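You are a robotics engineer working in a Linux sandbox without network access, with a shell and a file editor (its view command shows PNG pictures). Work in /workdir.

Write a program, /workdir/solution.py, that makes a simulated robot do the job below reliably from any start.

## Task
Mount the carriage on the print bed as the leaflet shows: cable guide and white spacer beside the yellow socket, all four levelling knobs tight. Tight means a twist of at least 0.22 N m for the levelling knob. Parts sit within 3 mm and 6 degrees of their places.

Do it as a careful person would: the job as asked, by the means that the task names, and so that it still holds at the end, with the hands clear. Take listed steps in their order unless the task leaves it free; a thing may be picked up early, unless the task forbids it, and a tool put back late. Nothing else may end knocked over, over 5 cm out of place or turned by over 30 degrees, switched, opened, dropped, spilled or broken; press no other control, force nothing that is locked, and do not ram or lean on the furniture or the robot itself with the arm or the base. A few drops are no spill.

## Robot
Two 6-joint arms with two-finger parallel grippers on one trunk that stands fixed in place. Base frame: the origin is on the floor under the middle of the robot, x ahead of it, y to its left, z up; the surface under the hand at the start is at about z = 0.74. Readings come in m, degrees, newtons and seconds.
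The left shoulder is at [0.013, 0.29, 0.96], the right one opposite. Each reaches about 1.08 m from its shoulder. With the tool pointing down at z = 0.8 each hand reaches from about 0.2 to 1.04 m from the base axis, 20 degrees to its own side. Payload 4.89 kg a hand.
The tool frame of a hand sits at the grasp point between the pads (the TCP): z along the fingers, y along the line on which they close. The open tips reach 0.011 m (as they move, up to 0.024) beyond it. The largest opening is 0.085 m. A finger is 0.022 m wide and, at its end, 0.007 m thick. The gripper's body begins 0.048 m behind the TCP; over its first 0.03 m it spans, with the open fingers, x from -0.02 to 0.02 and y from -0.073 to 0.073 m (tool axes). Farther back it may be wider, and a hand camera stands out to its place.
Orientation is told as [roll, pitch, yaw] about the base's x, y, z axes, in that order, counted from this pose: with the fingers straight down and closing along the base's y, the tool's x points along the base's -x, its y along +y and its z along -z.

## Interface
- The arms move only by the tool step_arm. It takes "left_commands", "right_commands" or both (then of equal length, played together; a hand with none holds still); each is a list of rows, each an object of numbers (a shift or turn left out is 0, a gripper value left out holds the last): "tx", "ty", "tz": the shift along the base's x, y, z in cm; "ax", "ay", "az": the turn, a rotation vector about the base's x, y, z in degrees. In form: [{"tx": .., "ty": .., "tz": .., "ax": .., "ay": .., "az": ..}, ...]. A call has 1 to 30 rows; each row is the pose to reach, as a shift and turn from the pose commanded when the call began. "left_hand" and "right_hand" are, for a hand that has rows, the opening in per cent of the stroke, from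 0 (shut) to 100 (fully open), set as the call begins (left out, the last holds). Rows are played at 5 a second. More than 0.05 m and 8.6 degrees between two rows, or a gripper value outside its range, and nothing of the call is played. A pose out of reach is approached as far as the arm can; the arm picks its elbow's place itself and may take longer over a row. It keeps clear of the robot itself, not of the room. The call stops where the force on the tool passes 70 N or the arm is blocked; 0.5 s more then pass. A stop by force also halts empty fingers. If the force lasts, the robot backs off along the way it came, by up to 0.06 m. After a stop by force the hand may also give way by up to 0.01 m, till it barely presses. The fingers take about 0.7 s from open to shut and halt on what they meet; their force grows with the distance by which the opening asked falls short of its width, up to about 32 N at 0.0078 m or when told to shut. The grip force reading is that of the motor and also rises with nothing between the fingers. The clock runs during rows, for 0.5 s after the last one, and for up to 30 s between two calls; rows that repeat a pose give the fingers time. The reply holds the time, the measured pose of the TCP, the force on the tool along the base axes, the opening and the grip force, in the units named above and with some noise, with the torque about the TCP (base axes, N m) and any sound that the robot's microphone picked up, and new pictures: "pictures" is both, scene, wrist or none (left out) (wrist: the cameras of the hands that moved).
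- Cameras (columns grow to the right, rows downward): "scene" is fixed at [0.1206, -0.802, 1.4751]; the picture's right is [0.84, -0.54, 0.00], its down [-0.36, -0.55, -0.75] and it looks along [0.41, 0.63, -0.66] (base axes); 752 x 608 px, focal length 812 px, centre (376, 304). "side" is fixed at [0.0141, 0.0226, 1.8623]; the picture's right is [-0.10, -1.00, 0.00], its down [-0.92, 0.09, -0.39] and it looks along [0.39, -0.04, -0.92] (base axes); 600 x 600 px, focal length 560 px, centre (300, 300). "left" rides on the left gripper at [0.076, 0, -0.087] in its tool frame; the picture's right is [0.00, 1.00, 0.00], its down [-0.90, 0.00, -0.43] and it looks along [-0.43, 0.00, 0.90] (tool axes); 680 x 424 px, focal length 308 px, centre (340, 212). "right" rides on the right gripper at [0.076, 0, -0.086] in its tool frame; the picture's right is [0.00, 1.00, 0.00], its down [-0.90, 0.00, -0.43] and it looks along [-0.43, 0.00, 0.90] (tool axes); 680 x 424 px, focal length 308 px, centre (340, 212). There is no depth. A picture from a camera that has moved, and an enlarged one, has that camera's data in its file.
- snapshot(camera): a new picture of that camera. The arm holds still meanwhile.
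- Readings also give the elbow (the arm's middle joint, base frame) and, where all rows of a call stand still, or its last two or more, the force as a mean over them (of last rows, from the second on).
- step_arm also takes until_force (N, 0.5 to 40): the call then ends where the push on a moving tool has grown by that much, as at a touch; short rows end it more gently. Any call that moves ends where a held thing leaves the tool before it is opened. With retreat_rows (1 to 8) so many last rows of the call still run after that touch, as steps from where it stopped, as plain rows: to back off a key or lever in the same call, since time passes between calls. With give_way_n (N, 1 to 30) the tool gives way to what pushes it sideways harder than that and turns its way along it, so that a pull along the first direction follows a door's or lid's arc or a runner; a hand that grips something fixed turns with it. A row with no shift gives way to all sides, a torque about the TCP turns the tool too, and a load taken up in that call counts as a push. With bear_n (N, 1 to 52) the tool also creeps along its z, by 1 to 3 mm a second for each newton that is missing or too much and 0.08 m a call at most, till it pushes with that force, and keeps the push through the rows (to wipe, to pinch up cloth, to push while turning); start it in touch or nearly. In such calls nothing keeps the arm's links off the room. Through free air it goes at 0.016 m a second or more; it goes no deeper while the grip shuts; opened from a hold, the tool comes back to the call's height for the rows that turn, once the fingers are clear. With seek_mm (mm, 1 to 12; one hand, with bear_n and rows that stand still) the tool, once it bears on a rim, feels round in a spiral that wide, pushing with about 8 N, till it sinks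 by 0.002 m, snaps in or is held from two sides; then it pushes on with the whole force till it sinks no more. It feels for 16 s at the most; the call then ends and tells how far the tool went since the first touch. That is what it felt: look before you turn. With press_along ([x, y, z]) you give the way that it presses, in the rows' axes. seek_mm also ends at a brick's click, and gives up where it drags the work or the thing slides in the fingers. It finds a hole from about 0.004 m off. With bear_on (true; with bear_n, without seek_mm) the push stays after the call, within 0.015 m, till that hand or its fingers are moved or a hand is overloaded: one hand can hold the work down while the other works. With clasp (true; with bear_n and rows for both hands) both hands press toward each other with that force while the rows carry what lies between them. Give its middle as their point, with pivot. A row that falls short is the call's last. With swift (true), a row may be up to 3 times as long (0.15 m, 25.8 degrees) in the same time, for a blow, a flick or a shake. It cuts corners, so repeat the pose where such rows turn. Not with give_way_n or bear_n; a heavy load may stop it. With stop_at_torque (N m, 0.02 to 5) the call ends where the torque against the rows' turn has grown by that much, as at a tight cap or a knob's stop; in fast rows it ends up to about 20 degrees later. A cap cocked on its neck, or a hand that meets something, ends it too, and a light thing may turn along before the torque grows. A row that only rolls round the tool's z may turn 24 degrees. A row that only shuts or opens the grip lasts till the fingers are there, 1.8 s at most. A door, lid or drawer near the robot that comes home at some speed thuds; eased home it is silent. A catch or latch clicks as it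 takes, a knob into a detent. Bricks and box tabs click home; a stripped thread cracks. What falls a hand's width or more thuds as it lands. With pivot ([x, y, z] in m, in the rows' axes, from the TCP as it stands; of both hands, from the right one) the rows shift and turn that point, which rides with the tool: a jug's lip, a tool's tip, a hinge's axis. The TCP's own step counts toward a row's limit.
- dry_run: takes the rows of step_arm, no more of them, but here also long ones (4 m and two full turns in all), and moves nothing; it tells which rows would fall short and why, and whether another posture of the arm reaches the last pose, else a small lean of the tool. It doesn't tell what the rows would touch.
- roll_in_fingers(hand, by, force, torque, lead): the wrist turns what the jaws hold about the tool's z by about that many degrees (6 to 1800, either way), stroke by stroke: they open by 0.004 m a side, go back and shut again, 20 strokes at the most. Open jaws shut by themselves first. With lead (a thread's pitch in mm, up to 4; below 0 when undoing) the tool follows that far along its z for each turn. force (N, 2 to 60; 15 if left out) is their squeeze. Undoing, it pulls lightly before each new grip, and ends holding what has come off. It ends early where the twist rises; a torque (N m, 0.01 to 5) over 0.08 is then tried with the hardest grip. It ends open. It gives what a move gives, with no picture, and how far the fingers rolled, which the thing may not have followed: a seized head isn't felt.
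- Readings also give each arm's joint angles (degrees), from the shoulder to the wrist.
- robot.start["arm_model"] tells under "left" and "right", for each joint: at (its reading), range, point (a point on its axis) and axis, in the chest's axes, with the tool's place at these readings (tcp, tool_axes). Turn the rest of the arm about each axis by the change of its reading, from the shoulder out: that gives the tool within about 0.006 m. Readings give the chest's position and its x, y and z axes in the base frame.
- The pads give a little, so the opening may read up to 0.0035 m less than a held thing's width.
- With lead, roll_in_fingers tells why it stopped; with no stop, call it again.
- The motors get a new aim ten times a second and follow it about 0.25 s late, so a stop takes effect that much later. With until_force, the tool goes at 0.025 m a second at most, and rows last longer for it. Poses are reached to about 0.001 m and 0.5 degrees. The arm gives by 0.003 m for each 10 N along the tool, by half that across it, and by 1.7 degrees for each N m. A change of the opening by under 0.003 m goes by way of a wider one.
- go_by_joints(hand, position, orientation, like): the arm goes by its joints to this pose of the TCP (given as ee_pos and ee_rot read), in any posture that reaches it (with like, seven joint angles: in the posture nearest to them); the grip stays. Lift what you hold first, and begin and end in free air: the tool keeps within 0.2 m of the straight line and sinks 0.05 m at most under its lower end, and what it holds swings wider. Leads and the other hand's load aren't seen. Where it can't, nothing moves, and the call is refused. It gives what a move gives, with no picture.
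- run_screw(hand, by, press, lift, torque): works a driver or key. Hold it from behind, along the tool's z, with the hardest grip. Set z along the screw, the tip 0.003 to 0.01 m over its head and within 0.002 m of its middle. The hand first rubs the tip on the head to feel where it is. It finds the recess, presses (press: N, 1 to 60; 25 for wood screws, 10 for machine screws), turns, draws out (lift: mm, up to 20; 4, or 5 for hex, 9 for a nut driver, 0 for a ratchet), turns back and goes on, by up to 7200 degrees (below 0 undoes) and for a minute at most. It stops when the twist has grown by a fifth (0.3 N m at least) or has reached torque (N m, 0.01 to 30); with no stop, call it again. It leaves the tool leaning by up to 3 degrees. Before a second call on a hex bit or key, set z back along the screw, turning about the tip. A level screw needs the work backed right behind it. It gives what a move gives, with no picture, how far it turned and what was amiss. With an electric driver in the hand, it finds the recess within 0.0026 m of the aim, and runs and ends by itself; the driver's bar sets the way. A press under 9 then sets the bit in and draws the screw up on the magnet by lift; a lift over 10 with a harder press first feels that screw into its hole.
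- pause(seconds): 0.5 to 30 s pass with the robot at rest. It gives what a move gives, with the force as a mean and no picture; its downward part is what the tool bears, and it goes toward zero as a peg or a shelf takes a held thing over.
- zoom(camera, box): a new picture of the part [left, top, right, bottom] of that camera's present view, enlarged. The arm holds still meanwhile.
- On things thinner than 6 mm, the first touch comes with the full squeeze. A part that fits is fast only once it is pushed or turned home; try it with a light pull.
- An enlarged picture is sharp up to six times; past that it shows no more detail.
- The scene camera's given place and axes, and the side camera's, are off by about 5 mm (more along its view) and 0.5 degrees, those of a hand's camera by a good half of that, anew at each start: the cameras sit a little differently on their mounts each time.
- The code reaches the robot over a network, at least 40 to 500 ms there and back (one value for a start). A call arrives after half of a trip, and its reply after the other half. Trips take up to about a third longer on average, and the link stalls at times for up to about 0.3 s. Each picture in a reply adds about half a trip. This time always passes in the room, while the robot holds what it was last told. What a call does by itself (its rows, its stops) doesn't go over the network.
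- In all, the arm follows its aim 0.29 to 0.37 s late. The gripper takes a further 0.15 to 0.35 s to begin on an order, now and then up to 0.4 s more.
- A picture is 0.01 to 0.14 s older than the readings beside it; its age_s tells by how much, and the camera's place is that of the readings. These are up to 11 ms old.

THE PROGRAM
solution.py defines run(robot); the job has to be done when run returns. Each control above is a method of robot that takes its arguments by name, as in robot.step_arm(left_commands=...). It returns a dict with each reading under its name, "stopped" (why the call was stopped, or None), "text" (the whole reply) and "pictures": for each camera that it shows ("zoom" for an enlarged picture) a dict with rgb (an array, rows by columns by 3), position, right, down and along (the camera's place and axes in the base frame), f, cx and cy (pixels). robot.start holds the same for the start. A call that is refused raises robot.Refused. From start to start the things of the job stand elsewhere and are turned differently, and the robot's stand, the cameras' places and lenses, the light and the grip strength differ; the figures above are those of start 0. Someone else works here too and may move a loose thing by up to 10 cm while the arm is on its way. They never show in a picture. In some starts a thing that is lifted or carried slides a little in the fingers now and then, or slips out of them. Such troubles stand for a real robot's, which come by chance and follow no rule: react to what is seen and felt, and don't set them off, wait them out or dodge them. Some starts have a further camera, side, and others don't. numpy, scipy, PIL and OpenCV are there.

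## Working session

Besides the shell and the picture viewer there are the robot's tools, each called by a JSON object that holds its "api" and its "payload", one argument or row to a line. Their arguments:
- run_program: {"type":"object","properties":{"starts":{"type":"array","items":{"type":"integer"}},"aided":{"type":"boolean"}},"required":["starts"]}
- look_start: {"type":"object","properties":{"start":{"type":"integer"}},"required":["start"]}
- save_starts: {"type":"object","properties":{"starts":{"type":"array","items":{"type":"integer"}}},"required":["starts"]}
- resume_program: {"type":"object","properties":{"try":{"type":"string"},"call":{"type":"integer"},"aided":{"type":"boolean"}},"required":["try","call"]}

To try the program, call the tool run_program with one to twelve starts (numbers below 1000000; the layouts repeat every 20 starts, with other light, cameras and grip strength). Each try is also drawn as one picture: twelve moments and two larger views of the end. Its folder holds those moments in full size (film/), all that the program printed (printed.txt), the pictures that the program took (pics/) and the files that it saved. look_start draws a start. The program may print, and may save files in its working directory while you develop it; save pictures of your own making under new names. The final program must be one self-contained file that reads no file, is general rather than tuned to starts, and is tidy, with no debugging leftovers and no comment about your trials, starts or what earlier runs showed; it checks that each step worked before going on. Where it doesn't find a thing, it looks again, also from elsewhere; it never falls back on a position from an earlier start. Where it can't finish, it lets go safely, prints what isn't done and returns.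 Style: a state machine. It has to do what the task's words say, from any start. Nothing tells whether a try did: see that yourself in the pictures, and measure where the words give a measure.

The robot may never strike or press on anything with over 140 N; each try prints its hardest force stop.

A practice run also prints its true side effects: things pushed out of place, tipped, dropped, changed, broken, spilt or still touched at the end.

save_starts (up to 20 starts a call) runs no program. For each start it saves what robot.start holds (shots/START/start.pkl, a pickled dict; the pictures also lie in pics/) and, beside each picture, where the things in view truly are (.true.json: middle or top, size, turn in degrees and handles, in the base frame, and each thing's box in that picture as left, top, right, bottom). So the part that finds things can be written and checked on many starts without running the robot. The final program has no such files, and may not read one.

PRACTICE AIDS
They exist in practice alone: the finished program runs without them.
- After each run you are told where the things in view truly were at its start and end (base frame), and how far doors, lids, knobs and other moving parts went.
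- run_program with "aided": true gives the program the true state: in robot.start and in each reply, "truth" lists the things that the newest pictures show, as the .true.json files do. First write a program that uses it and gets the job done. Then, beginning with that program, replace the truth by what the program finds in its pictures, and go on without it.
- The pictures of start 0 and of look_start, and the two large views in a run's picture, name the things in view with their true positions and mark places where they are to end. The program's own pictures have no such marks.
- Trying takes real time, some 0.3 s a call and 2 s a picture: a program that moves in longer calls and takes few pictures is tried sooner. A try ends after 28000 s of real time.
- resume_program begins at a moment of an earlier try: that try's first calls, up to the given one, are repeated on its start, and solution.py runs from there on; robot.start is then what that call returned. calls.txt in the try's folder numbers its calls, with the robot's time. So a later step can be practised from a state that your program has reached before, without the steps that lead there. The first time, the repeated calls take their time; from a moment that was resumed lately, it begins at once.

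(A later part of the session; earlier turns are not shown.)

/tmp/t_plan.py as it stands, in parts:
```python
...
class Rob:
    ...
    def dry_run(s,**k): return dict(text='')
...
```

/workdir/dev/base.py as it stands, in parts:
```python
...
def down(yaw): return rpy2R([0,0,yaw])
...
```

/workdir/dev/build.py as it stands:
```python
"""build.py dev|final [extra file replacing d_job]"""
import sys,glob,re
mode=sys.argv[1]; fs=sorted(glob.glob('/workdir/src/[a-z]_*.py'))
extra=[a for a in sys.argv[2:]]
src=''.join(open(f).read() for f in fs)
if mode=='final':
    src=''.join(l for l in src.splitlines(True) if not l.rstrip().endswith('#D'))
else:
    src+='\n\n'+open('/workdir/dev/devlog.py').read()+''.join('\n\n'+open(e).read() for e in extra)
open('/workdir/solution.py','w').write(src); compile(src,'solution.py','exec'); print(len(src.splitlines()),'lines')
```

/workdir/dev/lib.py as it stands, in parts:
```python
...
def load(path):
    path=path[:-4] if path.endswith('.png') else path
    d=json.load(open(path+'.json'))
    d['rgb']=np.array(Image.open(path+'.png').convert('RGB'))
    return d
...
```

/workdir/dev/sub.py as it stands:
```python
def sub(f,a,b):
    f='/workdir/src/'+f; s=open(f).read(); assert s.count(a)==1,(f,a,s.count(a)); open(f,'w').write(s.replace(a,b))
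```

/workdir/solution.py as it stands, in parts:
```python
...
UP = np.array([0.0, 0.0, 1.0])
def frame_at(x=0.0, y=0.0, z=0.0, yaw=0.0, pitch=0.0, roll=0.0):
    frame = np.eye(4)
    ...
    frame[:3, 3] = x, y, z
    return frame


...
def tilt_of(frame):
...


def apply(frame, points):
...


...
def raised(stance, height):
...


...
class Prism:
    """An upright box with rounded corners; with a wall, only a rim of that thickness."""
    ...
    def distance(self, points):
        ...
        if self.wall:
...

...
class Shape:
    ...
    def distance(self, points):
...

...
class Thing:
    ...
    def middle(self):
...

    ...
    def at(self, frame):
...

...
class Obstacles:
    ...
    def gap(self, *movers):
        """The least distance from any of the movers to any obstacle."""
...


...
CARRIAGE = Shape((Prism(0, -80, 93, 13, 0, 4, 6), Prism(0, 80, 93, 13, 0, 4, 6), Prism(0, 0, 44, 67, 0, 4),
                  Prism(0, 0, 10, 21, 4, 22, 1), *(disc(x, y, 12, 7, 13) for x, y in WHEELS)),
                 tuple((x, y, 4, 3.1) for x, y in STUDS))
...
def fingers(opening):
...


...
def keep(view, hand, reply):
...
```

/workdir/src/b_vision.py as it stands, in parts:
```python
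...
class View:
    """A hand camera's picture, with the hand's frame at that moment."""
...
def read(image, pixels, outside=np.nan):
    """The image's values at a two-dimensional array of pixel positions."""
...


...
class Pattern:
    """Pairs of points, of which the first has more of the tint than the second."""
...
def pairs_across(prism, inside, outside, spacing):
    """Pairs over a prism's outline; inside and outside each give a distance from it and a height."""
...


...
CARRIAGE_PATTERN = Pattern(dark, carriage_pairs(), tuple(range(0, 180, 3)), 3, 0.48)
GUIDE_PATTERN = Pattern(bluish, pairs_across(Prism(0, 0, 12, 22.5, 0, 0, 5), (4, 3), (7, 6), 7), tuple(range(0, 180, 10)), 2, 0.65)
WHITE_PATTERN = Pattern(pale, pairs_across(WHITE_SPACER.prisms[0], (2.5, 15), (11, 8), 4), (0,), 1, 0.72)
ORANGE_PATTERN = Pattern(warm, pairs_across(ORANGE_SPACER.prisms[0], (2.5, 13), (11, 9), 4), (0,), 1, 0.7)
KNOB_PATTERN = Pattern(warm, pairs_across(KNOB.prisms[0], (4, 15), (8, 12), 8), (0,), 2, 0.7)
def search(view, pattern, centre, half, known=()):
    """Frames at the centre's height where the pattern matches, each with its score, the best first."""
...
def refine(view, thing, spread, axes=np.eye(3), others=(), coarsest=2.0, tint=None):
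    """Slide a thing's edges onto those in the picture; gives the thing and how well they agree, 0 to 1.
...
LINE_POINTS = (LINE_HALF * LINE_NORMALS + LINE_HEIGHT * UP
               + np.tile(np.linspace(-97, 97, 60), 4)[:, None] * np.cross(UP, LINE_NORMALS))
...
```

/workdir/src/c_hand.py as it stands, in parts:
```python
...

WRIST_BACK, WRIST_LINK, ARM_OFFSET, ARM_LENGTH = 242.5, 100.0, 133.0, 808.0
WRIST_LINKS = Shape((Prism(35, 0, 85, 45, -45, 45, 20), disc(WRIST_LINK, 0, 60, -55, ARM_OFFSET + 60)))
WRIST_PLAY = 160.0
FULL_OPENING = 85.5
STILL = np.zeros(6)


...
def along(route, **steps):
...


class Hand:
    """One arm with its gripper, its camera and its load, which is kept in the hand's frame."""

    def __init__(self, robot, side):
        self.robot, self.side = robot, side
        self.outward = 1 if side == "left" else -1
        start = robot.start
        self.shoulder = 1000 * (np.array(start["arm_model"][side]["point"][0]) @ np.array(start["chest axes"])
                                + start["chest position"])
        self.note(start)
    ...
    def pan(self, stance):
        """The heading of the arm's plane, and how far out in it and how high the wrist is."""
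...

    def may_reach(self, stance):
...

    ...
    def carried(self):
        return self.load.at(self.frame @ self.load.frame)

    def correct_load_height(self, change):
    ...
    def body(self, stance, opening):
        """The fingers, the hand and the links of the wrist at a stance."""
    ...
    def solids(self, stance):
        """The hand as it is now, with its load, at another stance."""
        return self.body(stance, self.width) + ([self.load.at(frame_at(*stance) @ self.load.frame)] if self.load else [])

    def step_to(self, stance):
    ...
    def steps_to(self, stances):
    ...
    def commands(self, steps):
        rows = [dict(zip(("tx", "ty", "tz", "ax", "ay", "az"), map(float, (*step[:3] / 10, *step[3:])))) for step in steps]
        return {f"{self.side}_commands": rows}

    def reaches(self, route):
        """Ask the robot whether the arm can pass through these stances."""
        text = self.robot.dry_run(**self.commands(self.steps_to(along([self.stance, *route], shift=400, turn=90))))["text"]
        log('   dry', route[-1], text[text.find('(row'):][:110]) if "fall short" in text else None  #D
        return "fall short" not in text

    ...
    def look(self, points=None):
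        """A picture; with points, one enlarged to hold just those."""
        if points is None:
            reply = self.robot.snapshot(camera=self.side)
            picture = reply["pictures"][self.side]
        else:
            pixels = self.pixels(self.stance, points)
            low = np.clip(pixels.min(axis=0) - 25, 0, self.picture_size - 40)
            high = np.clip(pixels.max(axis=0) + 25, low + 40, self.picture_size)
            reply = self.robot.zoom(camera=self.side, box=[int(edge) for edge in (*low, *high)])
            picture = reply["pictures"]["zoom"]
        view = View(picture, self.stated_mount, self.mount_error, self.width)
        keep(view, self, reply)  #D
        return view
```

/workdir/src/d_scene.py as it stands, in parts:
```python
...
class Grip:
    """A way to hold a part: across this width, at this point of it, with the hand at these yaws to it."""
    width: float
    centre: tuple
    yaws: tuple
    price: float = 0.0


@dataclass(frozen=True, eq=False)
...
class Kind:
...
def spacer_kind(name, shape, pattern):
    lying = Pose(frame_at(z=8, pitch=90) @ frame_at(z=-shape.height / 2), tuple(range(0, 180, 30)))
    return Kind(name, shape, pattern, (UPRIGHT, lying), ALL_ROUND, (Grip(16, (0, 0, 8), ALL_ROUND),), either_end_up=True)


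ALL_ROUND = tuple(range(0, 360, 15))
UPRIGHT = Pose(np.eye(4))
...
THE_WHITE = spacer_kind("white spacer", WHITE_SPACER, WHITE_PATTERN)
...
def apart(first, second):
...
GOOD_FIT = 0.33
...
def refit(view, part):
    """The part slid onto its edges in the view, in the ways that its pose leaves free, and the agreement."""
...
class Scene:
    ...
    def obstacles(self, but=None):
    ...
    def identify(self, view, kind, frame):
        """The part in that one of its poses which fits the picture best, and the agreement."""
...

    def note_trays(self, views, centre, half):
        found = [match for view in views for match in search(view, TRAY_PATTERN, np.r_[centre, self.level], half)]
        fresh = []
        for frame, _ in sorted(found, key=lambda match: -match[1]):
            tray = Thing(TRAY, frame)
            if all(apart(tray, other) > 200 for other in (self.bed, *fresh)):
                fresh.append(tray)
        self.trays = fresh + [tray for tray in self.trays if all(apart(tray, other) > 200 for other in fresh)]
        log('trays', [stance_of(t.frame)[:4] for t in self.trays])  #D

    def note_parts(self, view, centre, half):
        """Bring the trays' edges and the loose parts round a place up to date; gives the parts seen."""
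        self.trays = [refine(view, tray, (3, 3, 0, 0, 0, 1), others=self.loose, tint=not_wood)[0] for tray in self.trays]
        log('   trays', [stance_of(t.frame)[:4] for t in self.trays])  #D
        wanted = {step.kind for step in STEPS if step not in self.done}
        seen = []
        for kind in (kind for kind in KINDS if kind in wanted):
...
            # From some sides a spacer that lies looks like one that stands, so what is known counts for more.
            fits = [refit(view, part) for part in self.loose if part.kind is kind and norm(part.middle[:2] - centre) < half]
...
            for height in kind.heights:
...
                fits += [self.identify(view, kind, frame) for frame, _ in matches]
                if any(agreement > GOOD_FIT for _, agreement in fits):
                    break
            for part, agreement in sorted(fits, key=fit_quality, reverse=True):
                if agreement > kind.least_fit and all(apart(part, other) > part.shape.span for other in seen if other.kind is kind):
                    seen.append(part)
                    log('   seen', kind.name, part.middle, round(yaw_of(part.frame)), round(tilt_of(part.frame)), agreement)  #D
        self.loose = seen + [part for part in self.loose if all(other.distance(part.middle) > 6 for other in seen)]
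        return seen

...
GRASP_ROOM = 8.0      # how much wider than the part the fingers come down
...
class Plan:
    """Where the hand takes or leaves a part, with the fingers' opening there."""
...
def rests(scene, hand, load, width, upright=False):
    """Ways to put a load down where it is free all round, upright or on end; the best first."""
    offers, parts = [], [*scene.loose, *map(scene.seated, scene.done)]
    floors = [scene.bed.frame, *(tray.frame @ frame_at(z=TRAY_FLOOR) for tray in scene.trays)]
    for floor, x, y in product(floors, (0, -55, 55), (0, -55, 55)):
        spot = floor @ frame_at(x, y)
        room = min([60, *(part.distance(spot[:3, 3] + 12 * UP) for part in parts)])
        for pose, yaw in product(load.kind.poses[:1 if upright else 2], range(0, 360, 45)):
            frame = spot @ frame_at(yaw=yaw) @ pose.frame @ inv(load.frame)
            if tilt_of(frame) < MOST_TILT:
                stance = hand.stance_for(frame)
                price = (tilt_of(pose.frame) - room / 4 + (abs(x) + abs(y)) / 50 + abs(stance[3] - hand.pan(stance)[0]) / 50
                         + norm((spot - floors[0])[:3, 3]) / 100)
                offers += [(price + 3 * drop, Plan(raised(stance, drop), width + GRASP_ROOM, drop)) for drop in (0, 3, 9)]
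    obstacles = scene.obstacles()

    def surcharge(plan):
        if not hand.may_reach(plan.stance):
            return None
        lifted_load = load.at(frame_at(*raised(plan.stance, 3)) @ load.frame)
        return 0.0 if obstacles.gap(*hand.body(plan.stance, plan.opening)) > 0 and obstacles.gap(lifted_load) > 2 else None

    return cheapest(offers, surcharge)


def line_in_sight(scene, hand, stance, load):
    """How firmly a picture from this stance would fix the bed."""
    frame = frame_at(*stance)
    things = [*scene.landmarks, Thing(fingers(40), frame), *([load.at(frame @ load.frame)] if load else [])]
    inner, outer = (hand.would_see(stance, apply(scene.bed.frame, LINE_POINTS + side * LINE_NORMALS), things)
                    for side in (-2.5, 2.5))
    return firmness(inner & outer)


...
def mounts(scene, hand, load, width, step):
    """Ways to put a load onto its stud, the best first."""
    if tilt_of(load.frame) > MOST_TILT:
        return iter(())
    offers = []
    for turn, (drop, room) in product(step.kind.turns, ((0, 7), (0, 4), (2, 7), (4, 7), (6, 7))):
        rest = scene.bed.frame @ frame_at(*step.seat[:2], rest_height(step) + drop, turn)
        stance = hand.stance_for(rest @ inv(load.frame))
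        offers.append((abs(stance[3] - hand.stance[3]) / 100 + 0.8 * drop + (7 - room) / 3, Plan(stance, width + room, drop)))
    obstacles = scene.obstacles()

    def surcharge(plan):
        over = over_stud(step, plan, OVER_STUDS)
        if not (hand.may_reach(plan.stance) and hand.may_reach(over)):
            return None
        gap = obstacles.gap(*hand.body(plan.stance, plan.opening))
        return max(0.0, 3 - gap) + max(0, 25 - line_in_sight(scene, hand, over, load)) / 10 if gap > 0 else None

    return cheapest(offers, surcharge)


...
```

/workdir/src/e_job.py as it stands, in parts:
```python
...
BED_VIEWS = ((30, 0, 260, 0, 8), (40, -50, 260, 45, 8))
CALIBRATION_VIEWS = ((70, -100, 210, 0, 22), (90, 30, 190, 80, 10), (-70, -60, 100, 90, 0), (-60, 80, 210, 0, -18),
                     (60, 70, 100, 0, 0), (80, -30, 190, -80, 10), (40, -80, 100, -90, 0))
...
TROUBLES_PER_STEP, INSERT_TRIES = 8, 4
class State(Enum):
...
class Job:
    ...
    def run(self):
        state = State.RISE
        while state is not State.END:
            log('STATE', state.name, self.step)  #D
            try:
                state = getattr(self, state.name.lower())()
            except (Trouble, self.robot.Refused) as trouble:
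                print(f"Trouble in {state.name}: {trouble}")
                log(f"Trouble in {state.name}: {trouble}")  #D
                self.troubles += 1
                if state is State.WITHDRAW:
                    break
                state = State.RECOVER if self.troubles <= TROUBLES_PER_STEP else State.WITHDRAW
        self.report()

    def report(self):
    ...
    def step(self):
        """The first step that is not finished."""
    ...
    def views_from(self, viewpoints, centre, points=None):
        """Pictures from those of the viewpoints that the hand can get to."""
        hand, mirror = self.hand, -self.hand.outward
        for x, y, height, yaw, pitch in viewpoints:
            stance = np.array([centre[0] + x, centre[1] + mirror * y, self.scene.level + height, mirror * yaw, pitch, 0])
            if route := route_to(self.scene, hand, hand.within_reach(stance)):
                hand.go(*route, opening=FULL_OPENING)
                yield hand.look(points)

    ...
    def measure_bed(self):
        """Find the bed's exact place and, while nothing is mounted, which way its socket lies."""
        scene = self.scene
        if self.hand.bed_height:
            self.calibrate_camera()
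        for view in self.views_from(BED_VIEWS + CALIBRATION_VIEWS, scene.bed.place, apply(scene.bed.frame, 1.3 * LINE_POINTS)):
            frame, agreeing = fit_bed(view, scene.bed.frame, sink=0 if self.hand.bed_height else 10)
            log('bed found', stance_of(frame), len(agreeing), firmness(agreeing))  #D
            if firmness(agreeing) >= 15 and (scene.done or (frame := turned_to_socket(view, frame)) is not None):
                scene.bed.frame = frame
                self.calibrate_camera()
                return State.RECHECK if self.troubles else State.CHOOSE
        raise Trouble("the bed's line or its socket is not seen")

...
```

```bash
cd /workdir; cp -r src /tmp/src_022; cat > /tmp/e7.py <<'EOF'
from sub import sub
sub('b_vision.py','''GUIDE_PATTERN = Pattern(bluish, pairs_across(Prism(0, 0, 12, 22.5, 0, 0, 5), (4, 3), (7, 6), 7), tuple(range(0, 180, 10)), 2, 0.65)
''','''GUIDE_PATTERN = Pattern(bluish, pairs_across(Prism(0, 0, 12, 22.5, 0, 0, 5), (4, 3), (7, 6), 7),
                        tuple(range(0, 180, 10)), 2, 0.65)
''')
sub('b_vision.py','''    yaws: tuple
    cell: float
    enough: float
''','''    yaws: tuple        # at which it is tried
    cell: float        # the step of the search
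    enough: float      # the least score, of 1, that counts as a match
''')
sub('c_hand.py','''        return self.body(stance, self.width) + ([self.load.at(frame_at(*stance) @ self.load.frame)] if self.load else [])
''','''        return self.body(stance, self.width) + ([held_at(self.load, stance)] if self.load else [])
''')
sub('c_hand.py','''class Hand:
''','''def held_at(load, stance):
    """Where a load is when the hand is at this stance."""
    return load.at(frame_at(*stance) @ load.frame)


class Hand:
''')
sub('c_hand.py','''        return self.load.at(self.frame @ self.load.frame)
''','''        return held_at(self.load, self.stance)
''')
sub('c_hand.py','''        rows = [dict(zip(("tx", "ty", "tz", "ax", "ay", "az"), map(float, (*step[:3] / 10, *step[3:])))) for step in steps]
''','''        rows = [dict(zip(ROW_KEYS, map(float, (*step[:3] / 10, *step[3:])))) for step in steps]
''')
sub('c_hand.py','''STILL = np.zeros(6)
''','''ROW_KEYS = ("tx", "ty", "tz", "ax", "ay", "az")
STILL = np.zeros(6)
''')
sub('c_hand.py','''        text = self.robot.dry_run(**self.commands(self.steps_to(along([self.stance, *route], shift=400, turn=90))))["text"]
''','''        steps = self.steps_to(along([self.stance, *route], shift=400, turn=90))
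        text = self.robot.dry_run(**self.commands(steps))["text"]
''')
sub('c_hand.py','''WRIST_BACK, WRIST_LINK, ARM_OFFSET, ARM_LENGTH = 242.5, 100.0, 133.0, 808.0
''','''WRIST_BACK = 242.5      # from the grasp point to the wrist
WRIST_LINK = 100.0      # from the wrist to the forearm's end
ARM_OFFSET = 133.0      # from the wrist to the plane in which the arm bends
ARM_LENGTH = 808.0
''')
sub('c_hand.py','''WRIST_PLAY = 160.0
''','''WRIST_PLAY = 160.0      # how far the hand is turned out of that plane, either way
''')
sub('c_hand.py','''            reply = self.robot.snapshot(camera=self.side)
            picture = reply["pictures"][self.side]
''','''            name, reply = self.side, self.robot.snapshot(camera=self.side)
''')
sub('c_hand.py','''            reply = self.robot.zoom(camera=self.side, box=[int(edge) for edge in (*low, *high)])
            picture = reply["pictures"]["zoom"]
        view = View(picture, self.stated_mount, self.mount_error, self.width)
        keep(view, self, reply)  #D
        return view
''','''            name, reply = "zoom", self.robot.zoom(camera=self.side, box=[int(edge) for edge in (*low, *high)])
        keep(None, self, reply)  #D
        return View(reply["pictures"][name], self.stated_mount, self.mount_error, self.width)
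''')
sub('d_scene.py','''    return Kind(name, shape, pattern, (UPRIGHT, lying), ALL_ROUND, (Grip(16, (0, 0, 8), ALL_ROUND),), either_end_up=True)
''','''    grip = Grip(16, (0, 0, 8), ALL_ROUND)
    return Kind(name, shape, pattern, (UPRIGHT, lying), ALL_ROUND, (grip,), either_end_up=True)
''')
sub('d_scene.py','''        self.trays = [refine(view, tray, (3, 3, 0, 0, 0, 1), others=self.loose, tint=not_wood)[0] for tray in self.trays]
''','''        self.trays = [refine(view, tray, (3, 3, 0, 0, 0, 1), others=self.loose, tint=not_wood)[0]
                      for tray in self.trays]
''')
sub('d_scene.py','''            known = [thing for thing in self.landmarks + seen if thing.shape is not CARRIAGE or kind is THE_WHITE]
            # From some sides a spacer that lies looks like one that stands, so what is known counts for more.
            fits = [refit(view, part) for part in self.loose if part.kind is kind and norm(part.middle[:2] - centre) < half]
            fits = [(part, agreement + 0.1 * kind.either_end_up) for part, agreement in fits if agreement > GOOD_FIT]
            for height in kind.heights:
                matches = search(view, kind.pattern, np.r_[centre, self.level + height], half, known)
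                fits += [self.identify(view, kind, frame) for frame, _ in matches]
                if any(agreement > GOOD_FIT for _, agreement in fits):
                    break
            for part, agreement in sorted(fits, key=fit_quality, reverse=True):
                if agreement > kind.least_fit and all(apart(part, other) > part.shape.span for other in seen if other.kind is kind):
                    seen.append(part)
''','''            known = [thing for thing in self.landmarks + seen if thing.shape is not CARRIAGE or kind is THE_WHITE]
            for part, agreement in self.candidates(view, kind, centre, half, known):
                is_new = all(apart(part, other) > part.shape.span for other in seen if other.kind is kind)
                if is_new and agreement > kind.least_fit:
                    seen.append(part)
''')
sub('d_scene.py','''    def note_trays(self, views, centre, half):
''','''    def candidates(self, view, kind, centre, half, known):
        """Parts of a kind that the view may show round a place, each with its agreement, the best first."""
        fits = [refit(view, part) for part in self.loose
                if part.kind is kind and norm(part.middle[:2] - centre) < half]
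        # From some sides a spacer that lies looks like one that stands, so what is known counts for more.
        fits = [(part, agreement + 0.1 * kind.either_end_up) for part, agreement in fits if agreement > GOOD_FIT]
        for height in kind.heights:
            matches = search(view, kind.pattern, np.r_[centre, self.level + height], half, known)
            fits += [self.identify(view, kind, frame) for frame, _ in matches]
            if any(agreement > GOOD_FIT for _, agreement in fits):
                break
        return sorted(fits, key=fit_quality, reverse=True)

    def note_trays(self, views, centre, half):
''')
sub('d_scene.py','''        room = min([60, *(part.distance(spot[:3, 3] + 12 * UP) for part in parts)])
''','''        room = min([60, *(part.distance(spot[:3, 3] + 12 * UP) for part in parts)])
        spot_price = norm((spot - floors[0])[:3, 3]) / 100 + (abs(x) + abs(y)) / 50 - room / 4
''')
sub('d_scene.py','''                price = (tilt_of(pose.frame) - room / 4 + (abs(x) + abs(y)) / 50 + abs(stance[3] - hand.pan(stance)[0]) / 50
                         + norm((spot - floors[0])[:3, 3]) / 100)
                offers += [(price + 3 * drop, Plan(raised(stance, drop), width + GRASP_ROOM, drop)) for drop in (0, 3, 9)]
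''','''                price = spot_price + tilt_of(pose.frame) + abs(stance[3] - hand.pan(stance)[0]) / 50
                offers += [(price + 3 * drop, Plan(raised(stance, drop), width + GRASP_ROOM, drop))
                           for drop in (0, 3, 9)]
''')
sub('d_scene.py','''        if not hand.may_reach(plan.stance):
            return None
        lifted_load = load.at(frame_at(*raised(plan.stance, 3)) @ load.frame)
        return 0.0 if obstacles.gap(*hand.body(plan.stance, plan.opening)) > 0 and obstacles.gap(lifted_load) > 2 else None
''','''        free = (hand.may_reach(plan.stance) and obstacles.gap(*hand.body(plan.stance, plan.opening)) > 0
                and obstacles.gap(held_at(load, raised(plan.stance, 3))) > 2)
        return 0.0 if free else None
''')
sub('d_scene.py','''        offers.append((abs(stance[3] - hand.stance[3]) / 100 + 0.8 * drop + (7 - room) / 3, Plan(stance, width + room, drop)))
''','''        price = abs(stance[3] - hand.stance[3]) / 100 + 0.8 * drop + (7 - room) / 3
        offers.append((price, Plan(stance, width + room, drop)))
''')
sub('d_scene.py','''    frame = frame_at(*stance)
    things = [*scene.landmarks, Thing(fingers(40), frame), *([load.at(frame @ load.frame)] if load else [])]
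''','''    things = [*scene.landmarks, Thing(fingers(40), frame_at(*stance)), *([held_at(load, stance)] if load else [])]
''')
sub('e_job.py','''            stance = np.array([centre[0] + x, centre[1] + mirror * y, self.scene.level + height, mirror * yaw, pitch, 0])
''','''            stance = np.r_[centre[0] + x, centre[1] + mirror * y, self.scene.level + height, mirror * yaw, pitch, 0]
''')
sub('e_job.py','''        for view in self.views_from(BED_VIEWS + CALIBRATION_VIEWS, scene.bed.place, apply(scene.bed.frame, 1.3 * LINE_POINTS)):
''','''        surround = apply(scene.bed.frame, 1.3 * LINE_POINTS)
        for view in self.views_from(BED_VIEWS + CALIBRATION_VIEWS, scene.bed.place, surround):
''')
sub('e_job.py','''                self.troubles += 1
                if state is State.WITHDRAW:
                    break
                state = State.RECOVER if self.troubles <= TROUBLES_PER_STEP else State.WITHDRAW
        self.report()
''','''                state = self.after_trouble(state)
        self.report()

    def after_trouble(self, state):
        """Recover while tries are left, then give up; keep trying a little longer to put a load down."""
        self.troubles += 1
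        if state is not State.WITHDRAW:
            return State.RECOVER if self.troubles <= TROUBLES_PER_STEP else State.WITHDRAW
        return State.WITHDRAW if self.hand.load and self.troubles <= TROUBLES_PER_STEP + 3 else State.END
''')
EOF
dev/py /tmp/e7.py; python dev/build.py final; awk 'length>120' solution.py; cat > dev/unused.py <<'EOF'
import ast,collections,re
src=open('/workdir/solution.py').read(); t=ast.parse(src)
words=collections.Counter(re.findall(r'[A-Za-z_]\w*',src))
names=set()
for n in ast.walk(t):
    if isinstance(n,(ast.FunctionDef,ast.ClassDef)): names.add(n.name)
    if isinstance(n,ast.Name) and isinstance(n.ctx,ast.Store): names.add(n.id)
    if isinstance(n,ast.Attribute) and isinstance(n.ctx,ast.Store): names.add(n.attr)
    if isinstance(n,ast.alias): names.add(n.asname or n.name)
print('once:',[n for n in names if words[n]<2])
for f in ast.walk(t):
    if isinstance(f,ast.FunctionDef):
        st={n.id for n in ast.walk(f) if isinstance(n,ast.Name) and isinstance(n.ctx,ast.Store)}|{a.arg for a in f.args.args}
        ld={n.id for n in ast.walk(f) if isinstance(n,ast.Name) and isinstance(n.ctx,ast.Load)}
        if st-ld-{'_','self'}: print(f.name,st-ld-{'_','self'})
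import builtins
defined=names|{a.arg for f in ast.walk(t) if isinstance(f,ast.arguments) for a in f.args+([f.vararg] if f.vararg else [])+([f.kwarg] if f.kwarg else [])}|set(dir(builtins))|{h.name for h in ast.walk(t) if isinstance(h,ast.ExceptHandler)}
print('undefined:',{n.id for n in ast.walk(t) if isinstance(n,ast.Name)}-defined)
EOF
python dev/unused.py
```

```text
1591 lines
once: ['recheck', 'inspect', 'carry', 'approach', 'regrip', 'check', 'find_bed', 'withdraw', '__str__', 'insert', 'tighten', 'find_leaflet', 'choose', 'measure_bed', 'recover', 'survey']
dark {'blue', 'red'}
warm {'blue'}
bluish {'green'}
pale {'green'}
not_wood {'green'}
search {'score'}
undefined: set()
```

```bash
cd /workdir; python dev/build.py dev
```

```text
1664 lines
```

{"api": "run_program", "payload": {
  "starts": [22,23,26,27,29,30,32,34,35,39,41,44],
  "aided": true
}}

```text
start 22: the program ran to its end; ended at 1131 s after 568 calls; force stops 0; side effects: none; picture: runs/023_start22/film.png
truly, at the start (base frame, m): heated print bed middle [0.635, 0.073, 0.761], turned -95.0 degrees; cable guide middle [0.709, -0.294, 0.751], turned -133.0 degrees; short spacer middle [0.684, -0.348, 0.747], turned 149.0 degrees; tall spacer middle [0.796, -0.095, 0.749], turned 127.0 degrees; tall spacer middle [0.734, -0.237, 0.753], turned -97.0 degrees; tall spacer middle [0.581, -0.287, 0.753], turned -88.0 degrees; bed carriage middle [0.653, 0.379, 0.755], turned -94.0 degrees; levelling knob middle [0.551, -0.139, 0.751], turned 151.0 degrees; levelling knob middle [0.548, -0.236, 0.751], turned 76.0 degrees; levelling knob middle [0.647, -0.12, 0.751], turned -79.0 degrees; levelling knob middle [0.61, -0.224, 0.751], turned 164.0 degrees; print bed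 fittings tray middle [0.648, -0.214, 0.746], turned -88.0 degrees; print bed parts tray middle [0.653, 0.379, 0.746], turned -94.0 degrees
truly, at the end (base frame, m): heated print bed middle [0.632, 0.072, 0.761], turned -96.0 degrees; cable guide middle [0.732, 0.142, 0.754], turned -96.0 degrees; short spacer middle [0.719, 0.143, 0.757], turned 73.0 degrees; tall spacer middle [0.702, -0.017, 0.756], turned 118.0 degrees; tall spacer middle [0.561, 0.16, 0.756], turned -105.0 degrees; tall spacer middle [0.543, 0.001, 0.756], turned -94.0 degrees; bed carriage middle [0.631, 0.072, 0.776], turned -96.0 degrees; levelling knob middle [0.544, 0.001, 0.776], turned 59.0 degrees; levelling knob middle [0.561, 0.16, 0.776], turned 0.0 degrees; levelling knob middle [0.72, 0.143, 0.776], turned 159.0 degrees; levelling knob middle [0.703, -0.016, 0.776], turned 53.0 degrees
Trouble in GRASP: the cable guide is not where it was
The carriage is mounted and all four knobs are tight.

start 23: the program ran to its end; ended at 1141 s after 558 calls; force stops 0; side effects: none; picture: runs/023_start23/film.png
truly, at the start (base frame, m): heated print bed middle [0.397, 0.171, 0.761], turned -96.0 degrees; cable guide middle [0.512, -0.187, 0.751], turned -99.0 degrees; short spacer middle [0.299, -0.302, 0.747], turned -148.0 degrees; tall spacer middle [0.509, -0.073, 0.753], turned 101.0 degrees; tall spacer middle [0.555, -0.129, 0.749], turned 159.0 degrees; tall spacer middle [0.373, -0.331, 0.749], turned 3.0 degrees; bed carriage middle [0.419, 0.481, 0.755], turned -99.0 degrees; levelling knob middle [0.329, -0.035, 0.751], turned -170.0 degrees; levelling knob middle [0.319, -0.156, 0.751], turned -76.0 degrees; levelling knob middle [0.448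, -0.063, 0.751], turned 146.0 degrees; levelling knob middle [0.426, -0.132, 0.751], turned -90.0 degrees; print bed leaflet middle [0.693, 0.068, 0.873], turned -87.0 degrees; print bed fittings tray middle [0.421, -0.137, 0.746], turned -90.0 degrees; print bed parts tray middle [0.419, 0.481, 0.746], turned -99.0 degrees
truly, at the end (base frame, m): heated print bed middle [0.395, 0.168, 0.761], turned -96.0 degrees; cable guide middle [0.494, 0.238, 0.754], turned -96.0 degrees; short spacer middle [0.483, 0.238, 0.757], turned -163.0 degrees; tall spacer middle [0.466, 0.08, 0.756], turned 92.0 degrees; tall spacer middle [0.324, 0.257, 0.756], turned 151.0 degrees; tall spacer middle [0.306, 0.097, 0.756], turned 0.0 degrees; bed carriage middle [0.395, 0.169, 0.776], turned -96.0 degrees; levelling knob middle [0.307, 0.097, 0.776], turned 107.0 degrees; levelling knob middle [0.324, 0.256, 0.776], turned -145.0 degrees; levelling knob middle [0.484, 0.239, 0.776], turned 90.0 degrees; levelling knob middle [0.466, 0.08, 0.776], turned 161.0 degrees; print bed parts tray middle [0.419, 0.481, 0.746], turned -99.0 degrees
Trouble in GRASP: the orange spacer is not where it was
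The carriage is mounted and all four knobs are tight.

start 26: the program ran to its end; ended at 1234 s after 556 calls; force stops 0; side effects: none; picture: runs/023_start26/film.png
truly, at the start (base frame, m): heated print bed middle [0.65, 0.042, 0.761], turned -75.0 degrees; cable guide middle [0.757, -0.343, 0.751], turned -79.0 degrees; short spacer middle [0.583, -0.372, 0.747], turned -179.0 degrees; tall spacer middle [0.741, -0.178, 0.753], turned 87.0 degrees; tall spacer middle [0.782, -0.25, 0.753], turned -178.0 degrees; tall spacer middle [0.533, -0.318, 0.749], turned -77.0 degrees; bed carriage middle [0.664, 0.39, 0.755], turned -157.0 degrees; levelling knob middle [0.576, -0.139, 0.751], turned -172.0 degrees; levelling knob middle [0.601, -0.232, 0.751], turned -90.0 degrees; levelling knob middle [0.634, -0.16, 0.751], turned 96.0 degrees; levelling knob middle [0.676, -0.232, 0.751], turned -90.0 degrees; print bed fittings tray middle [0.671, -0.237, 0.746], turned -90.0 degrees; print bed parts tray middle [0.674, 0.381, 0.746], turned -78.0 degrees
truly, at the end (base frame, m): heated print bed middle [0.646, 0.038, 0.761], turned -77.0 degrees; cable guide middle [0.716, 0.138, 0.754], turned -76.0 degrees; short spacer middle [0.705, 0.134, 0.757], turned 119.0 degrees; tall spacer middle [0.743, -0.021, 0.756], turned 60.0 degrees; tall spacer middle [0.587, -0.059, 0.756], turned -179.0 degrees; tall spacer middle [0.55, 0.097, 0.756], turned -77.0 degrees; bed carriage middle [0.646, 0.037, 0.776], turned -77.0 degrees; levelling knob middle [0.587, -0.059, 0.776], turned 103.0 degrees; levelling knob middle [0.55, 0.097, 0.776], turned -161.0 degrees; levelling knob middle [0.706, 0.134, 0.776], turned 60.0 degrees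; levelling knob middle [0.743, -0.021, 0.776], turned 173.0 degrees
Trouble in GRASP: the levelling knob is not where it was
The carriage is mounted and all four knobs are tight.

start 27: the program ran to its end; ended at 1080 s after 525 calls; force stops 0; side effects: none; picture: runs/023_start27/film.png
truly, at the start (base frame, m): heated print bed middle [0.398, 0.083, 0.761], turned -1.0 degrees; cable guide middle [0.65, -0.317, 0.747], turned 53.0 degrees; short spacer middle [0.407, -0.299, 0.751], turned -25.0 degrees; tall spacer middle [0.464, -0.116, 0.753], turned -5.0 degrees; tall spacer middle [0.652, -0.13, 0.749], turned -46.0 degrees; tall spacer middle [0.319, -0.241, 0.753], turned -54.0 degrees; bed carriage middle [0.43, 0.428, 0.755], turned -93.0 degrees; levelling knob middle [0.348, -0.096, 0.751], turned -150.0 degrees; levelling knob middle [0.351, -0.182, 0.751], turned -90.0 degrees; levelling knob middle [0.41, -0.097, 0.751], turned 87.0 degrees; levelling knob middle [0.414, -0.203, 0.751], turned 79.0 degrees; print bed leaflet middle [0.725, 0.116, 0.873], turned -90.0 degrees; print bed parts tray middle [0.43, 0.428, 0.746], turned -93.0 degrees; print bed fittings tray middle [0.421, -0.187, 0.746], turned -90.0 degrees
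truly, at the end (base frame, m): heated print bed middle [0.396, 0.081, 0.761], turned -2.0 degrees; cable guide middle [0.32, 0.176, 0.754], turned -3.0 degrees; short spacer middle [0.319, 0.163, 0.757], turned 154.0 degrees; tall spacer middle [0.478, 0.158, 0.756], turned -32.0 degrees; tall spacer middle [0.473, -0.002, 0.756], turned -52.0 degrees; tall spacer middle [0.313, 0.004, 0.756], turned -59.0 degrees; bed carriage middle [0.397, 0.08, 0.776], turned 178.0 degrees; levelling knob middle [0.319, 0.164, 0.776], turned 52.0 degrees; levelling knob middle [0.479, 0.158, 0.776], turned -153.0 degrees; levelling knob middle [0.473, -0.002, 0.776], turned -5.0 degrees; levelling knob middle [0.313, 0.004, 0.776], turned 13.0 degrees; print bed parts tray middle [0.43, 0.428, 0.746], turned -93.0 degrees
The carriage is mounted and all four knobs are tight.

start 29: the program ran to its end; ended at 1120 s after 583 calls; force stops 0; side effects: none; picture: runs/023_start29/film.png
truly, at the start (base frame, m): heated print bed middle [0.394, 0.135, 0.761], turned -95.0 degrees; cable guide middle [0.517, -0.24, 0.751], turned 85.0 degrees; short spacer middle [0.506, -0.313, 0.747], turned -89.0 degrees; tall spacer middle [0.574, -0.086, 0.749], turned 99.0 degrees; tall spacer middle [0.503, -0.138, 0.753], turned 113.0 degrees; tall spacer middle [0.392, -0.248, 0.753], turned -125.0 degrees; bed carriage middle [0.389, 0.412, 0.755], turned -91.0 degrees; levelling knob middle [0.321, -0.077, 0.751], turned 82.0 degrees; levelling knob middle [0.351, -0.132, 0.751], turned -90.0 degrees; levelling knob middle [0.483, -0.062, 0.751], turned -44.0 degrees; levelling knob middle [0.413, -0.149, 0.751], turned -163.0 degrees; print bed leaflet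 middle [0.707, 0.262, 0.873], turned -76.0 degrees; print bed fittings tray middle [0.421, -0.137, 0.746], turned -90.0 degrees
truly, at the end (base frame, m): heated print bed middle [0.39, 0.127, 0.761], turned -97.0 degrees; cable guide middle [0.491, 0.195, 0.754], turned -97.0 degrees; short spacer middle [0.479, 0.197, 0.757], turned -95.0 degrees; tall spacer middle [0.459, 0.038, 0.756], turned 95.0 degrees; tall spacer middle [0.321, 0.218, 0.756], turned 105.0 degrees; tall spacer middle [0.3, 0.057, 0.756], turned -131.0 degrees; bed carriage middle [0.39, 0.128, 0.776], turned -98.0 degrees; levelling knob middle [0.301, 0.058, 0.776], turned -4.0 degrees; levelling knob middle [0.321, 0.217, 0.776], turned 173.0 degrees; levelling knob middle [0.48, 0.196, 0.776], turned -109.0 degrees; levelling knob middle [0.459, 0.038, 0.776], turned 80.0 degrees; print bed parts tray middle [0.389, 0.412, 0.746], turned -91.0 degrees
Trouble in GRASP: the white spacer is not where it was
Trouble in TIGHTEN: the levelling knob at (-80, -80) mm on the bed has not gone down
The carriage is mounted and all four knobs are tight.

start 30: the program ran to its end; ended at 1113 s after 554 calls; force stops 0; side effects: none; picture: runs/023_start30/film.png
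truly, at the start (base frame, m): heated print bed middle [0.392, 0.066, 0.761], turned 92.0 degrees; cable guide middle [0.566, -0.387, 0.747], turned 41.0 degrees; short spacer middle [0.413, -0.237, 0.751], turned 1.0 degrees; tall spacer middle [0.463, -0.15, 0.753], turned -30.0 degrees; tall spacer middle [0.563, -0.212, 0.749], turned 155.0 degrees; tall spacer middle [0.248, -0.424, 0.749], turned -166.0 degrees; bed carriage middle [0.367, 0.382, 0.755], turned -78.0 degrees; levelling knob middle [0.281, -0.142, 0.751], turned -89.0 degrees; levelling knob middle [0.282, -0.212, 0.751], turned -89.0 degrees; levelling knob middle [0.356, -0.141, 0.751], turned -89.0 degrees; levelling knob middle [0.352, -0.195, 0.751], turned 7.0 degrees; print bed leaflet middle [0.635, 0.102, 0.873], turned -91.0 degrees; print bed fittings tray middle [0.352, -0.216, 0.746], turned -89.0 degrees; print bed parts tray middle [0.367, 0.382, 0.746], turned -78.0 degrees
truly, at the end (base frame, m): heated print bed middle [0.391, 0.056, 0.761], turned 91.0 degrees; cable guide middle [0.3, -0.025, 0.754], turned 91.0 degrees; short spacer middle [0.312, -0.025, 0.757], turned -178.0 degrees; tall spacer middle [0.309, 0.135, 0.756], turned -26.0 degrees; tall spacer middle [0.472, -0.022, 0.756], turned 158.0 degrees; tall spacer middle [0.469, 0.138, 0.756], turned -161.0 degrees; bed carriage middle [0.391, 0.056, 0.776], turned -89.0 degrees; levelling knob middle [0.312, -0.025, 0.776], turned 174.0 degrees; levelling knob middle [0.472, -0.022, 0.776], turned 168.0 degrees; levelling knob middle [0.469, 0.138, 0.776], turned -104.0 degrees; levelling knob middle [0.309, 0.135, 0.776], turned -39.0 degrees; print bed parts tray middle [0.367, 0.382, 0.746], turned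 -78.0 degrees
Trouble in CHECK: the orange spacer at (80, -80) mm on the bed is not in its place
The carriage is mounted and all four knobs are tight.

start 32: the program ran to its end; ended at 1184 s after 550 calls; force stops 0; side effects: none; picture: runs/023_start32/film.png
truly, at the start (base frame, m): heated print bed middle [0.61, 0.081, 0.761], turned -84.0 degrees; cable guide middle [0.704, -0.28, 0.751], turned 141.0 degrees; short spacer middle [0.682, -0.389, 0.747], turned 51.0 degrees; tall spacer middle [0.709, -0.154, 0.753], turned -143.0 degrees; tall spacer middle [0.771, -0.204, 0.747], turned 89.0 degrees; tall spacer middle [0.543, -0.242, 0.753], turned 92.0 degrees; bed carriage middle [0.639, 0.359, 0.755], turned -95.0 degrees; levelling knob middle [0.551, -0.112, 0.751], turned -90.0 degrees; levelling knob middle [0.551, -0.182, 0.751], turned -90.0 degrees; levelling knob middle [0.626, -0.112, 0.751], turned -90.0 degrees; levelling knob middle [0.628, -0.207, 0.751], turned -24.0 degrees; print bed fittings tray middle [0.621, -0.187, 0.746], turned -90.0 degrees; print bed parts tray middle [0.639, 0.359, 0.746], turned -95.0 degrees; print bed leaflet middle [0.907, 0.073, 0.873], turned -96.0 degrees
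truly, at the end (base frame, m): heated print bed middle [0.608, 0.08, 0.761], turned -85.0 degrees; cable guide middle [0.692, 0.168, 0.754], turned -84.0 degrees; short spacer middle [0.68, 0.166, 0.757], turned 60.0 degrees; tall spacer middle [0.694, 0.007, 0.756], turned -141.0 degrees; tall spacer middle [0.535, -0.007, 0.756], turned 166.0 degrees; tall spacer middle [0.521, 0.153, 0.756], turned 97.0 degrees; bed carriage middle [0.607, 0.08, 0.776], turned -86.0 degrees; levelling knob middle [0.535, -0.007, 0.776], turned -170.0 degrees; levelling knob middle [0.694, 0.007, 0.776], turned 163.0 degrees; levelling knob middle [0.681, 0.166, 0.776], turned -136.0 degrees; levelling knob middle [0.521, 0.153, 0.776], turned -79.0 degrees
Trouble in GRASP: the levelling knob is not where it was
The carriage is mounted and all four knobs are tight.

start 34: the program ran to its end; ended at 1017 s after 538 calls; force stops 0; side effects: none; picture: runs/023_start34/film.png
truly, at the start (base frame, m): heated print bed middle [0.4, -0.003, 0.761], turned 12.0 degrees; cable guide middle [0.493, -0.357, 0.751], turned -90.0 degrees; short spacer middle [0.419, -0.425, 0.747], turned -17.0 degrees; tall spacer middle [0.573, -0.248, 0.749], turned 54.0 degrees; tall spacer middle [0.521, -0.299, 0.753], turned 152.0 degrees; tall spacer middle [0.376, -0.389, 0.753], turned 162.0 degrees; bed carriage middle [0.415, 0.293, 0.755], turned -100.0 degrees; levelling knob middle [0.355, -0.189, 0.751], turned 77.0 degrees; levelling knob middle [0.351, -0.282, 0.751], turned -90.0 degrees; levelling knob middle [0.475, -0.192, 0.751], turned 98.0 degrees; levelling knob middle [0.426, -0.282, 0.751], turned -90.0 degrees; print bed leaflet middle [0.727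, -0.037, 0.873], turned -98.0 degrees; print bed fittings tray middle [0.421, -0.287, 0.746], turned -90.0 degrees; print bed parts tray middle [0.415, 0.293, 0.746], turned -100.0 degrees
truly, at the end (base frame, m): heated print bed middle [0.398, -0.008, 0.761], turned 11.0 degrees; cable guide middle [0.303, 0.067, 0.754], turned 9.0 degrees; short spacer middle [0.305, 0.055, 0.757], turned -11.0 degrees; tall spacer middle [0.461, 0.086, 0.756], turned 52.0 degrees; tall spacer middle [0.335, -0.102, 0.756], turned 153.0 degrees; tall spacer middle [0.492, -0.072, 0.756], turned 156.0 degrees; bed carriage middle [0.399, -0.009, 0.776], turned -169.0 degrees; levelling knob middle [0.305, 0.055, 0.776], turned -63.0 degrees; levelling knob middle [0.335, -0.102, 0.776], turned -155.0 degrees; levelling knob middle [0.492, -0.071, 0.776], turned 17.0 degrees; levelling knob middle [0.462, 0.086, 0.776], turned -157.0 degrees
The carriage is mounted and all four knobs are tight.

start 35: the program ran to its end; ended at 1150 s after 544 calls; force stops 0; side effects: none; picture: runs/023_start35/film.png
truly, at the start (base frame, m): heated print bed middle [0.382, 0.1, 0.761], turned 82.0 degrees; cable guide middle [0.552, -0.336, 0.747], turned 45.0 degrees; short spacer middle [0.423, -0.294, 0.751], turned 166.0 degrees; tall spacer middle [0.485, -0.107, 0.753], turned -34.0 degrees; tall spacer middle [0.441, -0.237, 0.753], turned -38.0 degrees; tall spacer middle [0.452, -0.39, 0.749], turned -146.0 degrees; bed carriage middle [0.363, 0.421, 0.755], turned -95.0 degrees; levelling knob middle [0.271, -0.092, 0.751], turned -31.0 degrees; levelling knob middle [0.301, -0.182, 0.751], turned -90.0 degrees; levelling knob middle [0.409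, -0.087, 0.751], turned -104.0 degrees; levelling knob middle [0.378, -0.241, 0.751], turned 49.0 degrees; print bed leaflet middle [0.666, 0.026, 0.873], turned -103.0 degrees
truly, at the end (base frame, m): heated print bed middle [0.38, 0.1, 0.761], turned 81.0 degrees; cable guide middle [0.277, 0.036, 0.754], turned 81.0 degrees; short spacer middle [0.288, 0.034, 0.757], turned 81.0 degrees; tall spacer middle [0.314, 0.192, 0.756], turned -26.0 degrees; tall spacer middle [0.446, 0.009, 0.756], turned -30.0 degrees; tall spacer middle [0.472, 0.167, 0.756], turned -145.0 degrees; bed carriage middle [0.38, 0.1, 0.776], turned -99.0 degrees; levelling knob middle [0.288, 0.034, 0.776], turned -121.0 degrees; levelling knob middle [0.313, 0.192, 0.776], turned -142.0 degrees; levelling knob middle [0.471, 0.167, 0.776], turned 165.0 degrees; levelling knob middle [0.446, 0.009, 0.776], turned 40.0 degrees; print bed parts tray middle [0.363, 0.421, 0.746], turned -95.0 degrees
The carriage is mounted and all four knobs are tight.

start 39: the program ran to its end; ended at 1080 s after 541 calls; force stops 0; side effects: none; picture: runs/023_start39/film.png
truly, at the start (base frame, m): heated print bed middle [0.362, 0.027, 0.761], turned -91.0 degrees; cable guide middle [0.434, -0.408, 0.747], turned 97.0 degrees; short spacer middle [0.387, -0.367, 0.751], turned -47.0 degrees; tall spacer middle [0.443, -0.237, 0.753], turned -25.0 degrees; tall spacer middle [0.477, -0.28, 0.753], turned 63.0 degrees; tall spacer middle [0.334, -0.426, 0.749], turned -151.0 degrees; bed carriage middle [0.39, 0.308, 0.755], turned -86.0 degrees; levelling knob middle [0.279, -0.189, 0.751], turned -54.0 degrees; levelling knob middle [0.298, -0.26, 0.751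], turned -91.0 degrees; levelling knob middle [0.374, -0.191, 0.751], turned -91.0 degrees; levelling knob middle [0.36, -0.264, 0.751], turned 4.0 degrees; print bed leaflet middle [0.659, 0.097, 0.873], turned -96.0 degrees; print bed fittings tray middle [0.368, -0.266, 0.746], turned -91.0 degrees; print bed parts tray middle [0.39, 0.308, 0.746], turned -86.0 degrees
truly, at the end (base frame, m): heated print bed middle [0.36, 0.026, 0.761], turned -92.0 degrees; cable guide middle [0.454, 0.103, 0.754], turned -92.0 degrees; short spacer middle [0.442, 0.104, 0.757], turned -121.0 degrees; tall spacer middle [0.437, -0.056, 0.756], turned -25.0 degrees; tall spacer middle [0.282, 0.108, 0.756], turned 65.0 degrees; tall spacer middle [0.277, -0.052, 0.756], turned -156.0 degrees; bed carriage middle [0.36, 0.026, 0.776], turned -92.0 degrees; levelling knob middle [0.278, -0.052, 0.776], turned -128.0 degrees; levelling knob middle [0.282, 0.108, 0.776], turned -152.0 degrees; levelling knob middle [0.442, 0.104, 0.776], turned -148.0 degrees; levelling knob middle [0.438, -0.056, 0.776], turned -102.0 degrees
Trouble in GRASP: the levelling knob is not where it was
The carriage is mounted and all four knobs are tight.

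start 41: the program ran to its end; ended at 1101 s after 531 calls; force stops 0; side effects: none; picture: runs/023_start41/film.png
truly, at the start (base frame, m): heated print bed middle [0.412, 0.05, 0.761], turned 14.0 degrees; cable guide middle [0.351, -0.446, 0.747], turned -77.0 degrees; short spacer middle [0.451, -0.35, 0.751], turned -56.0 degrees; tall spacer middle [0.572, -0.149, 0.747], turned -88.0 degrees; tall spacer middle [0.481, -0.246, 0.753], turned 2.0 degrees; tall spacer middle [0.375, -0.374, 0.749], turned 115.0 degrees; bed carriage middle [0.428, 0.378, 0.755], turned -99.0 degrees; levelling knob middle [0.351, -0.162, 0.751], turned -90.0 degrees; levelling knob middle [0.353, -0.262, 0.751], turned -148.0 degrees; levelling knob middle [0.443, -0.146, 0.751], turned 151.0 degrees; levelling knob middle [0.426, -0.232, 0.751], turned -90.0 degrees; print bed leaflet middle [0.72, 0.041, 0.873], turned -87.0 degrees; print bed fittings tray middle [0.421, -0.237, 0.746], turned -90.0 degrees; print bed parts tray middle [0.428, 0.378, 0.746], turned -99.0 degrees
truly, at the end (base frame, m): heated print bed middle [0.412, 0.046, 0.761], turned 14.0 degrees; cable guide middle [0.312, 0.115, 0.754], turned 15.0 degrees; short spacer middle [0.315, 0.104, 0.757], turned 136.0 degrees; tall spacer middle [0.509, -0.012, 0.756], turned -83.0 degrees; tall spacer middle [0.471, 0.142, 0.756], turned 1.0 degrees; tall spacer middle [0.354, -0.052, 0.756], turned 113.0 degrees; bed carriage middle [0.412, 0.045, 0.776], turned -166.0 degrees; levelling knob middle [0.315, 0.104, 0.776], turned -176.0 degrees; levelling knob middle [0.354, -0.051, 0.776], turned 150.0 degrees; levelling knob middle [0.509, -0.013, 0.776], turned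 79.0 degrees; levelling knob middle [0.47, 0.143, 0.776], turned -131.0 degrees; print bed parts tray middle [0.428, 0.378, 0.746], turned -99.0 degrees
The carriage is mounted and all four knobs are tight.

start 44: the program ran to its end; ended at 1030 s after 544 calls; force stops 0; side effects: none; picture: runs/023_start44/film.png
truly, at the start (base frame, m): heated print bed middle [0.411, -0.06, 0.761], turned -89.0 degrees; cable guide middle [0.441, -0.526, 0.747], turned -84.0 degrees; short spacer middle [0.328, -0.532, 0.747], turned 75.0 degrees; tall spacer middle [0.508, -0.225, 0.749], turned -135.0 degrees; tall spacer middle [0.507, -0.357, 0.749], turned 107.0 degrees; tall spacer middle [0.235, -0.402, 0.749], turned -142.0 degrees; bed carriage middle [0.342, 0.25, 0.755], turned -94.0 degrees; levelling knob middle [0.306, -0.247, 0.751], turned -117.0 degrees; levelling knob middle [0.275, -0.314, 0.751], turned 90.0 degrees; levelling knob middle [0.378, -0.235, 0.751], turned 21.0 degrees; levelling knob middle [0.362, -0.349, 0.751], turned 76.0 degrees; print bed leaflet middle [0.66, 0.055, 0.873], turned -88.0 degrees; print bed fittings tray middle [0.371, -0.337, 0.746], turned -90.0 degrees
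truly, at the end (base frame, m): heated print bed middle [0.411, -0.062, 0.761], turned -89.0 degrees; cable guide middle [0.501, 0.019, 0.754], turned -89.0 degrees; short spacer middle [0.489, 0.019, 0.757], turned 67.0 degrees; tall spacer middle [0.491, -0.141, 0.756], turned -152.0 degrees; tall spacer middle [0.329, 0.016, 0.756], turned 114.0 degrees; tall spacer middle [0.331, -0.144, 0.756], turned -143.0 degrees; bed carriage middle [0.41, -0.062, 0.776], turned -89.0 degrees; levelling knob middle [0.332, -0.144, 0.776], turned 173.0 degrees; levelling knob middle [0.329, 0.016, 0.776], turned 37.0 degrees; levelling knob middle [0.489, 0.019, 0.776], turned -100.0 degrees; levelling knob middle [0.492, -0.141, 0.776], turned -23.0 degrees; print bed fittings tray middle [0.371, -0.337, 0.746], turned -90.0 degrees
Trouble in GRASP: the orange spacer is not where it was
The carriage is mounted and all four knobs are tight.
```

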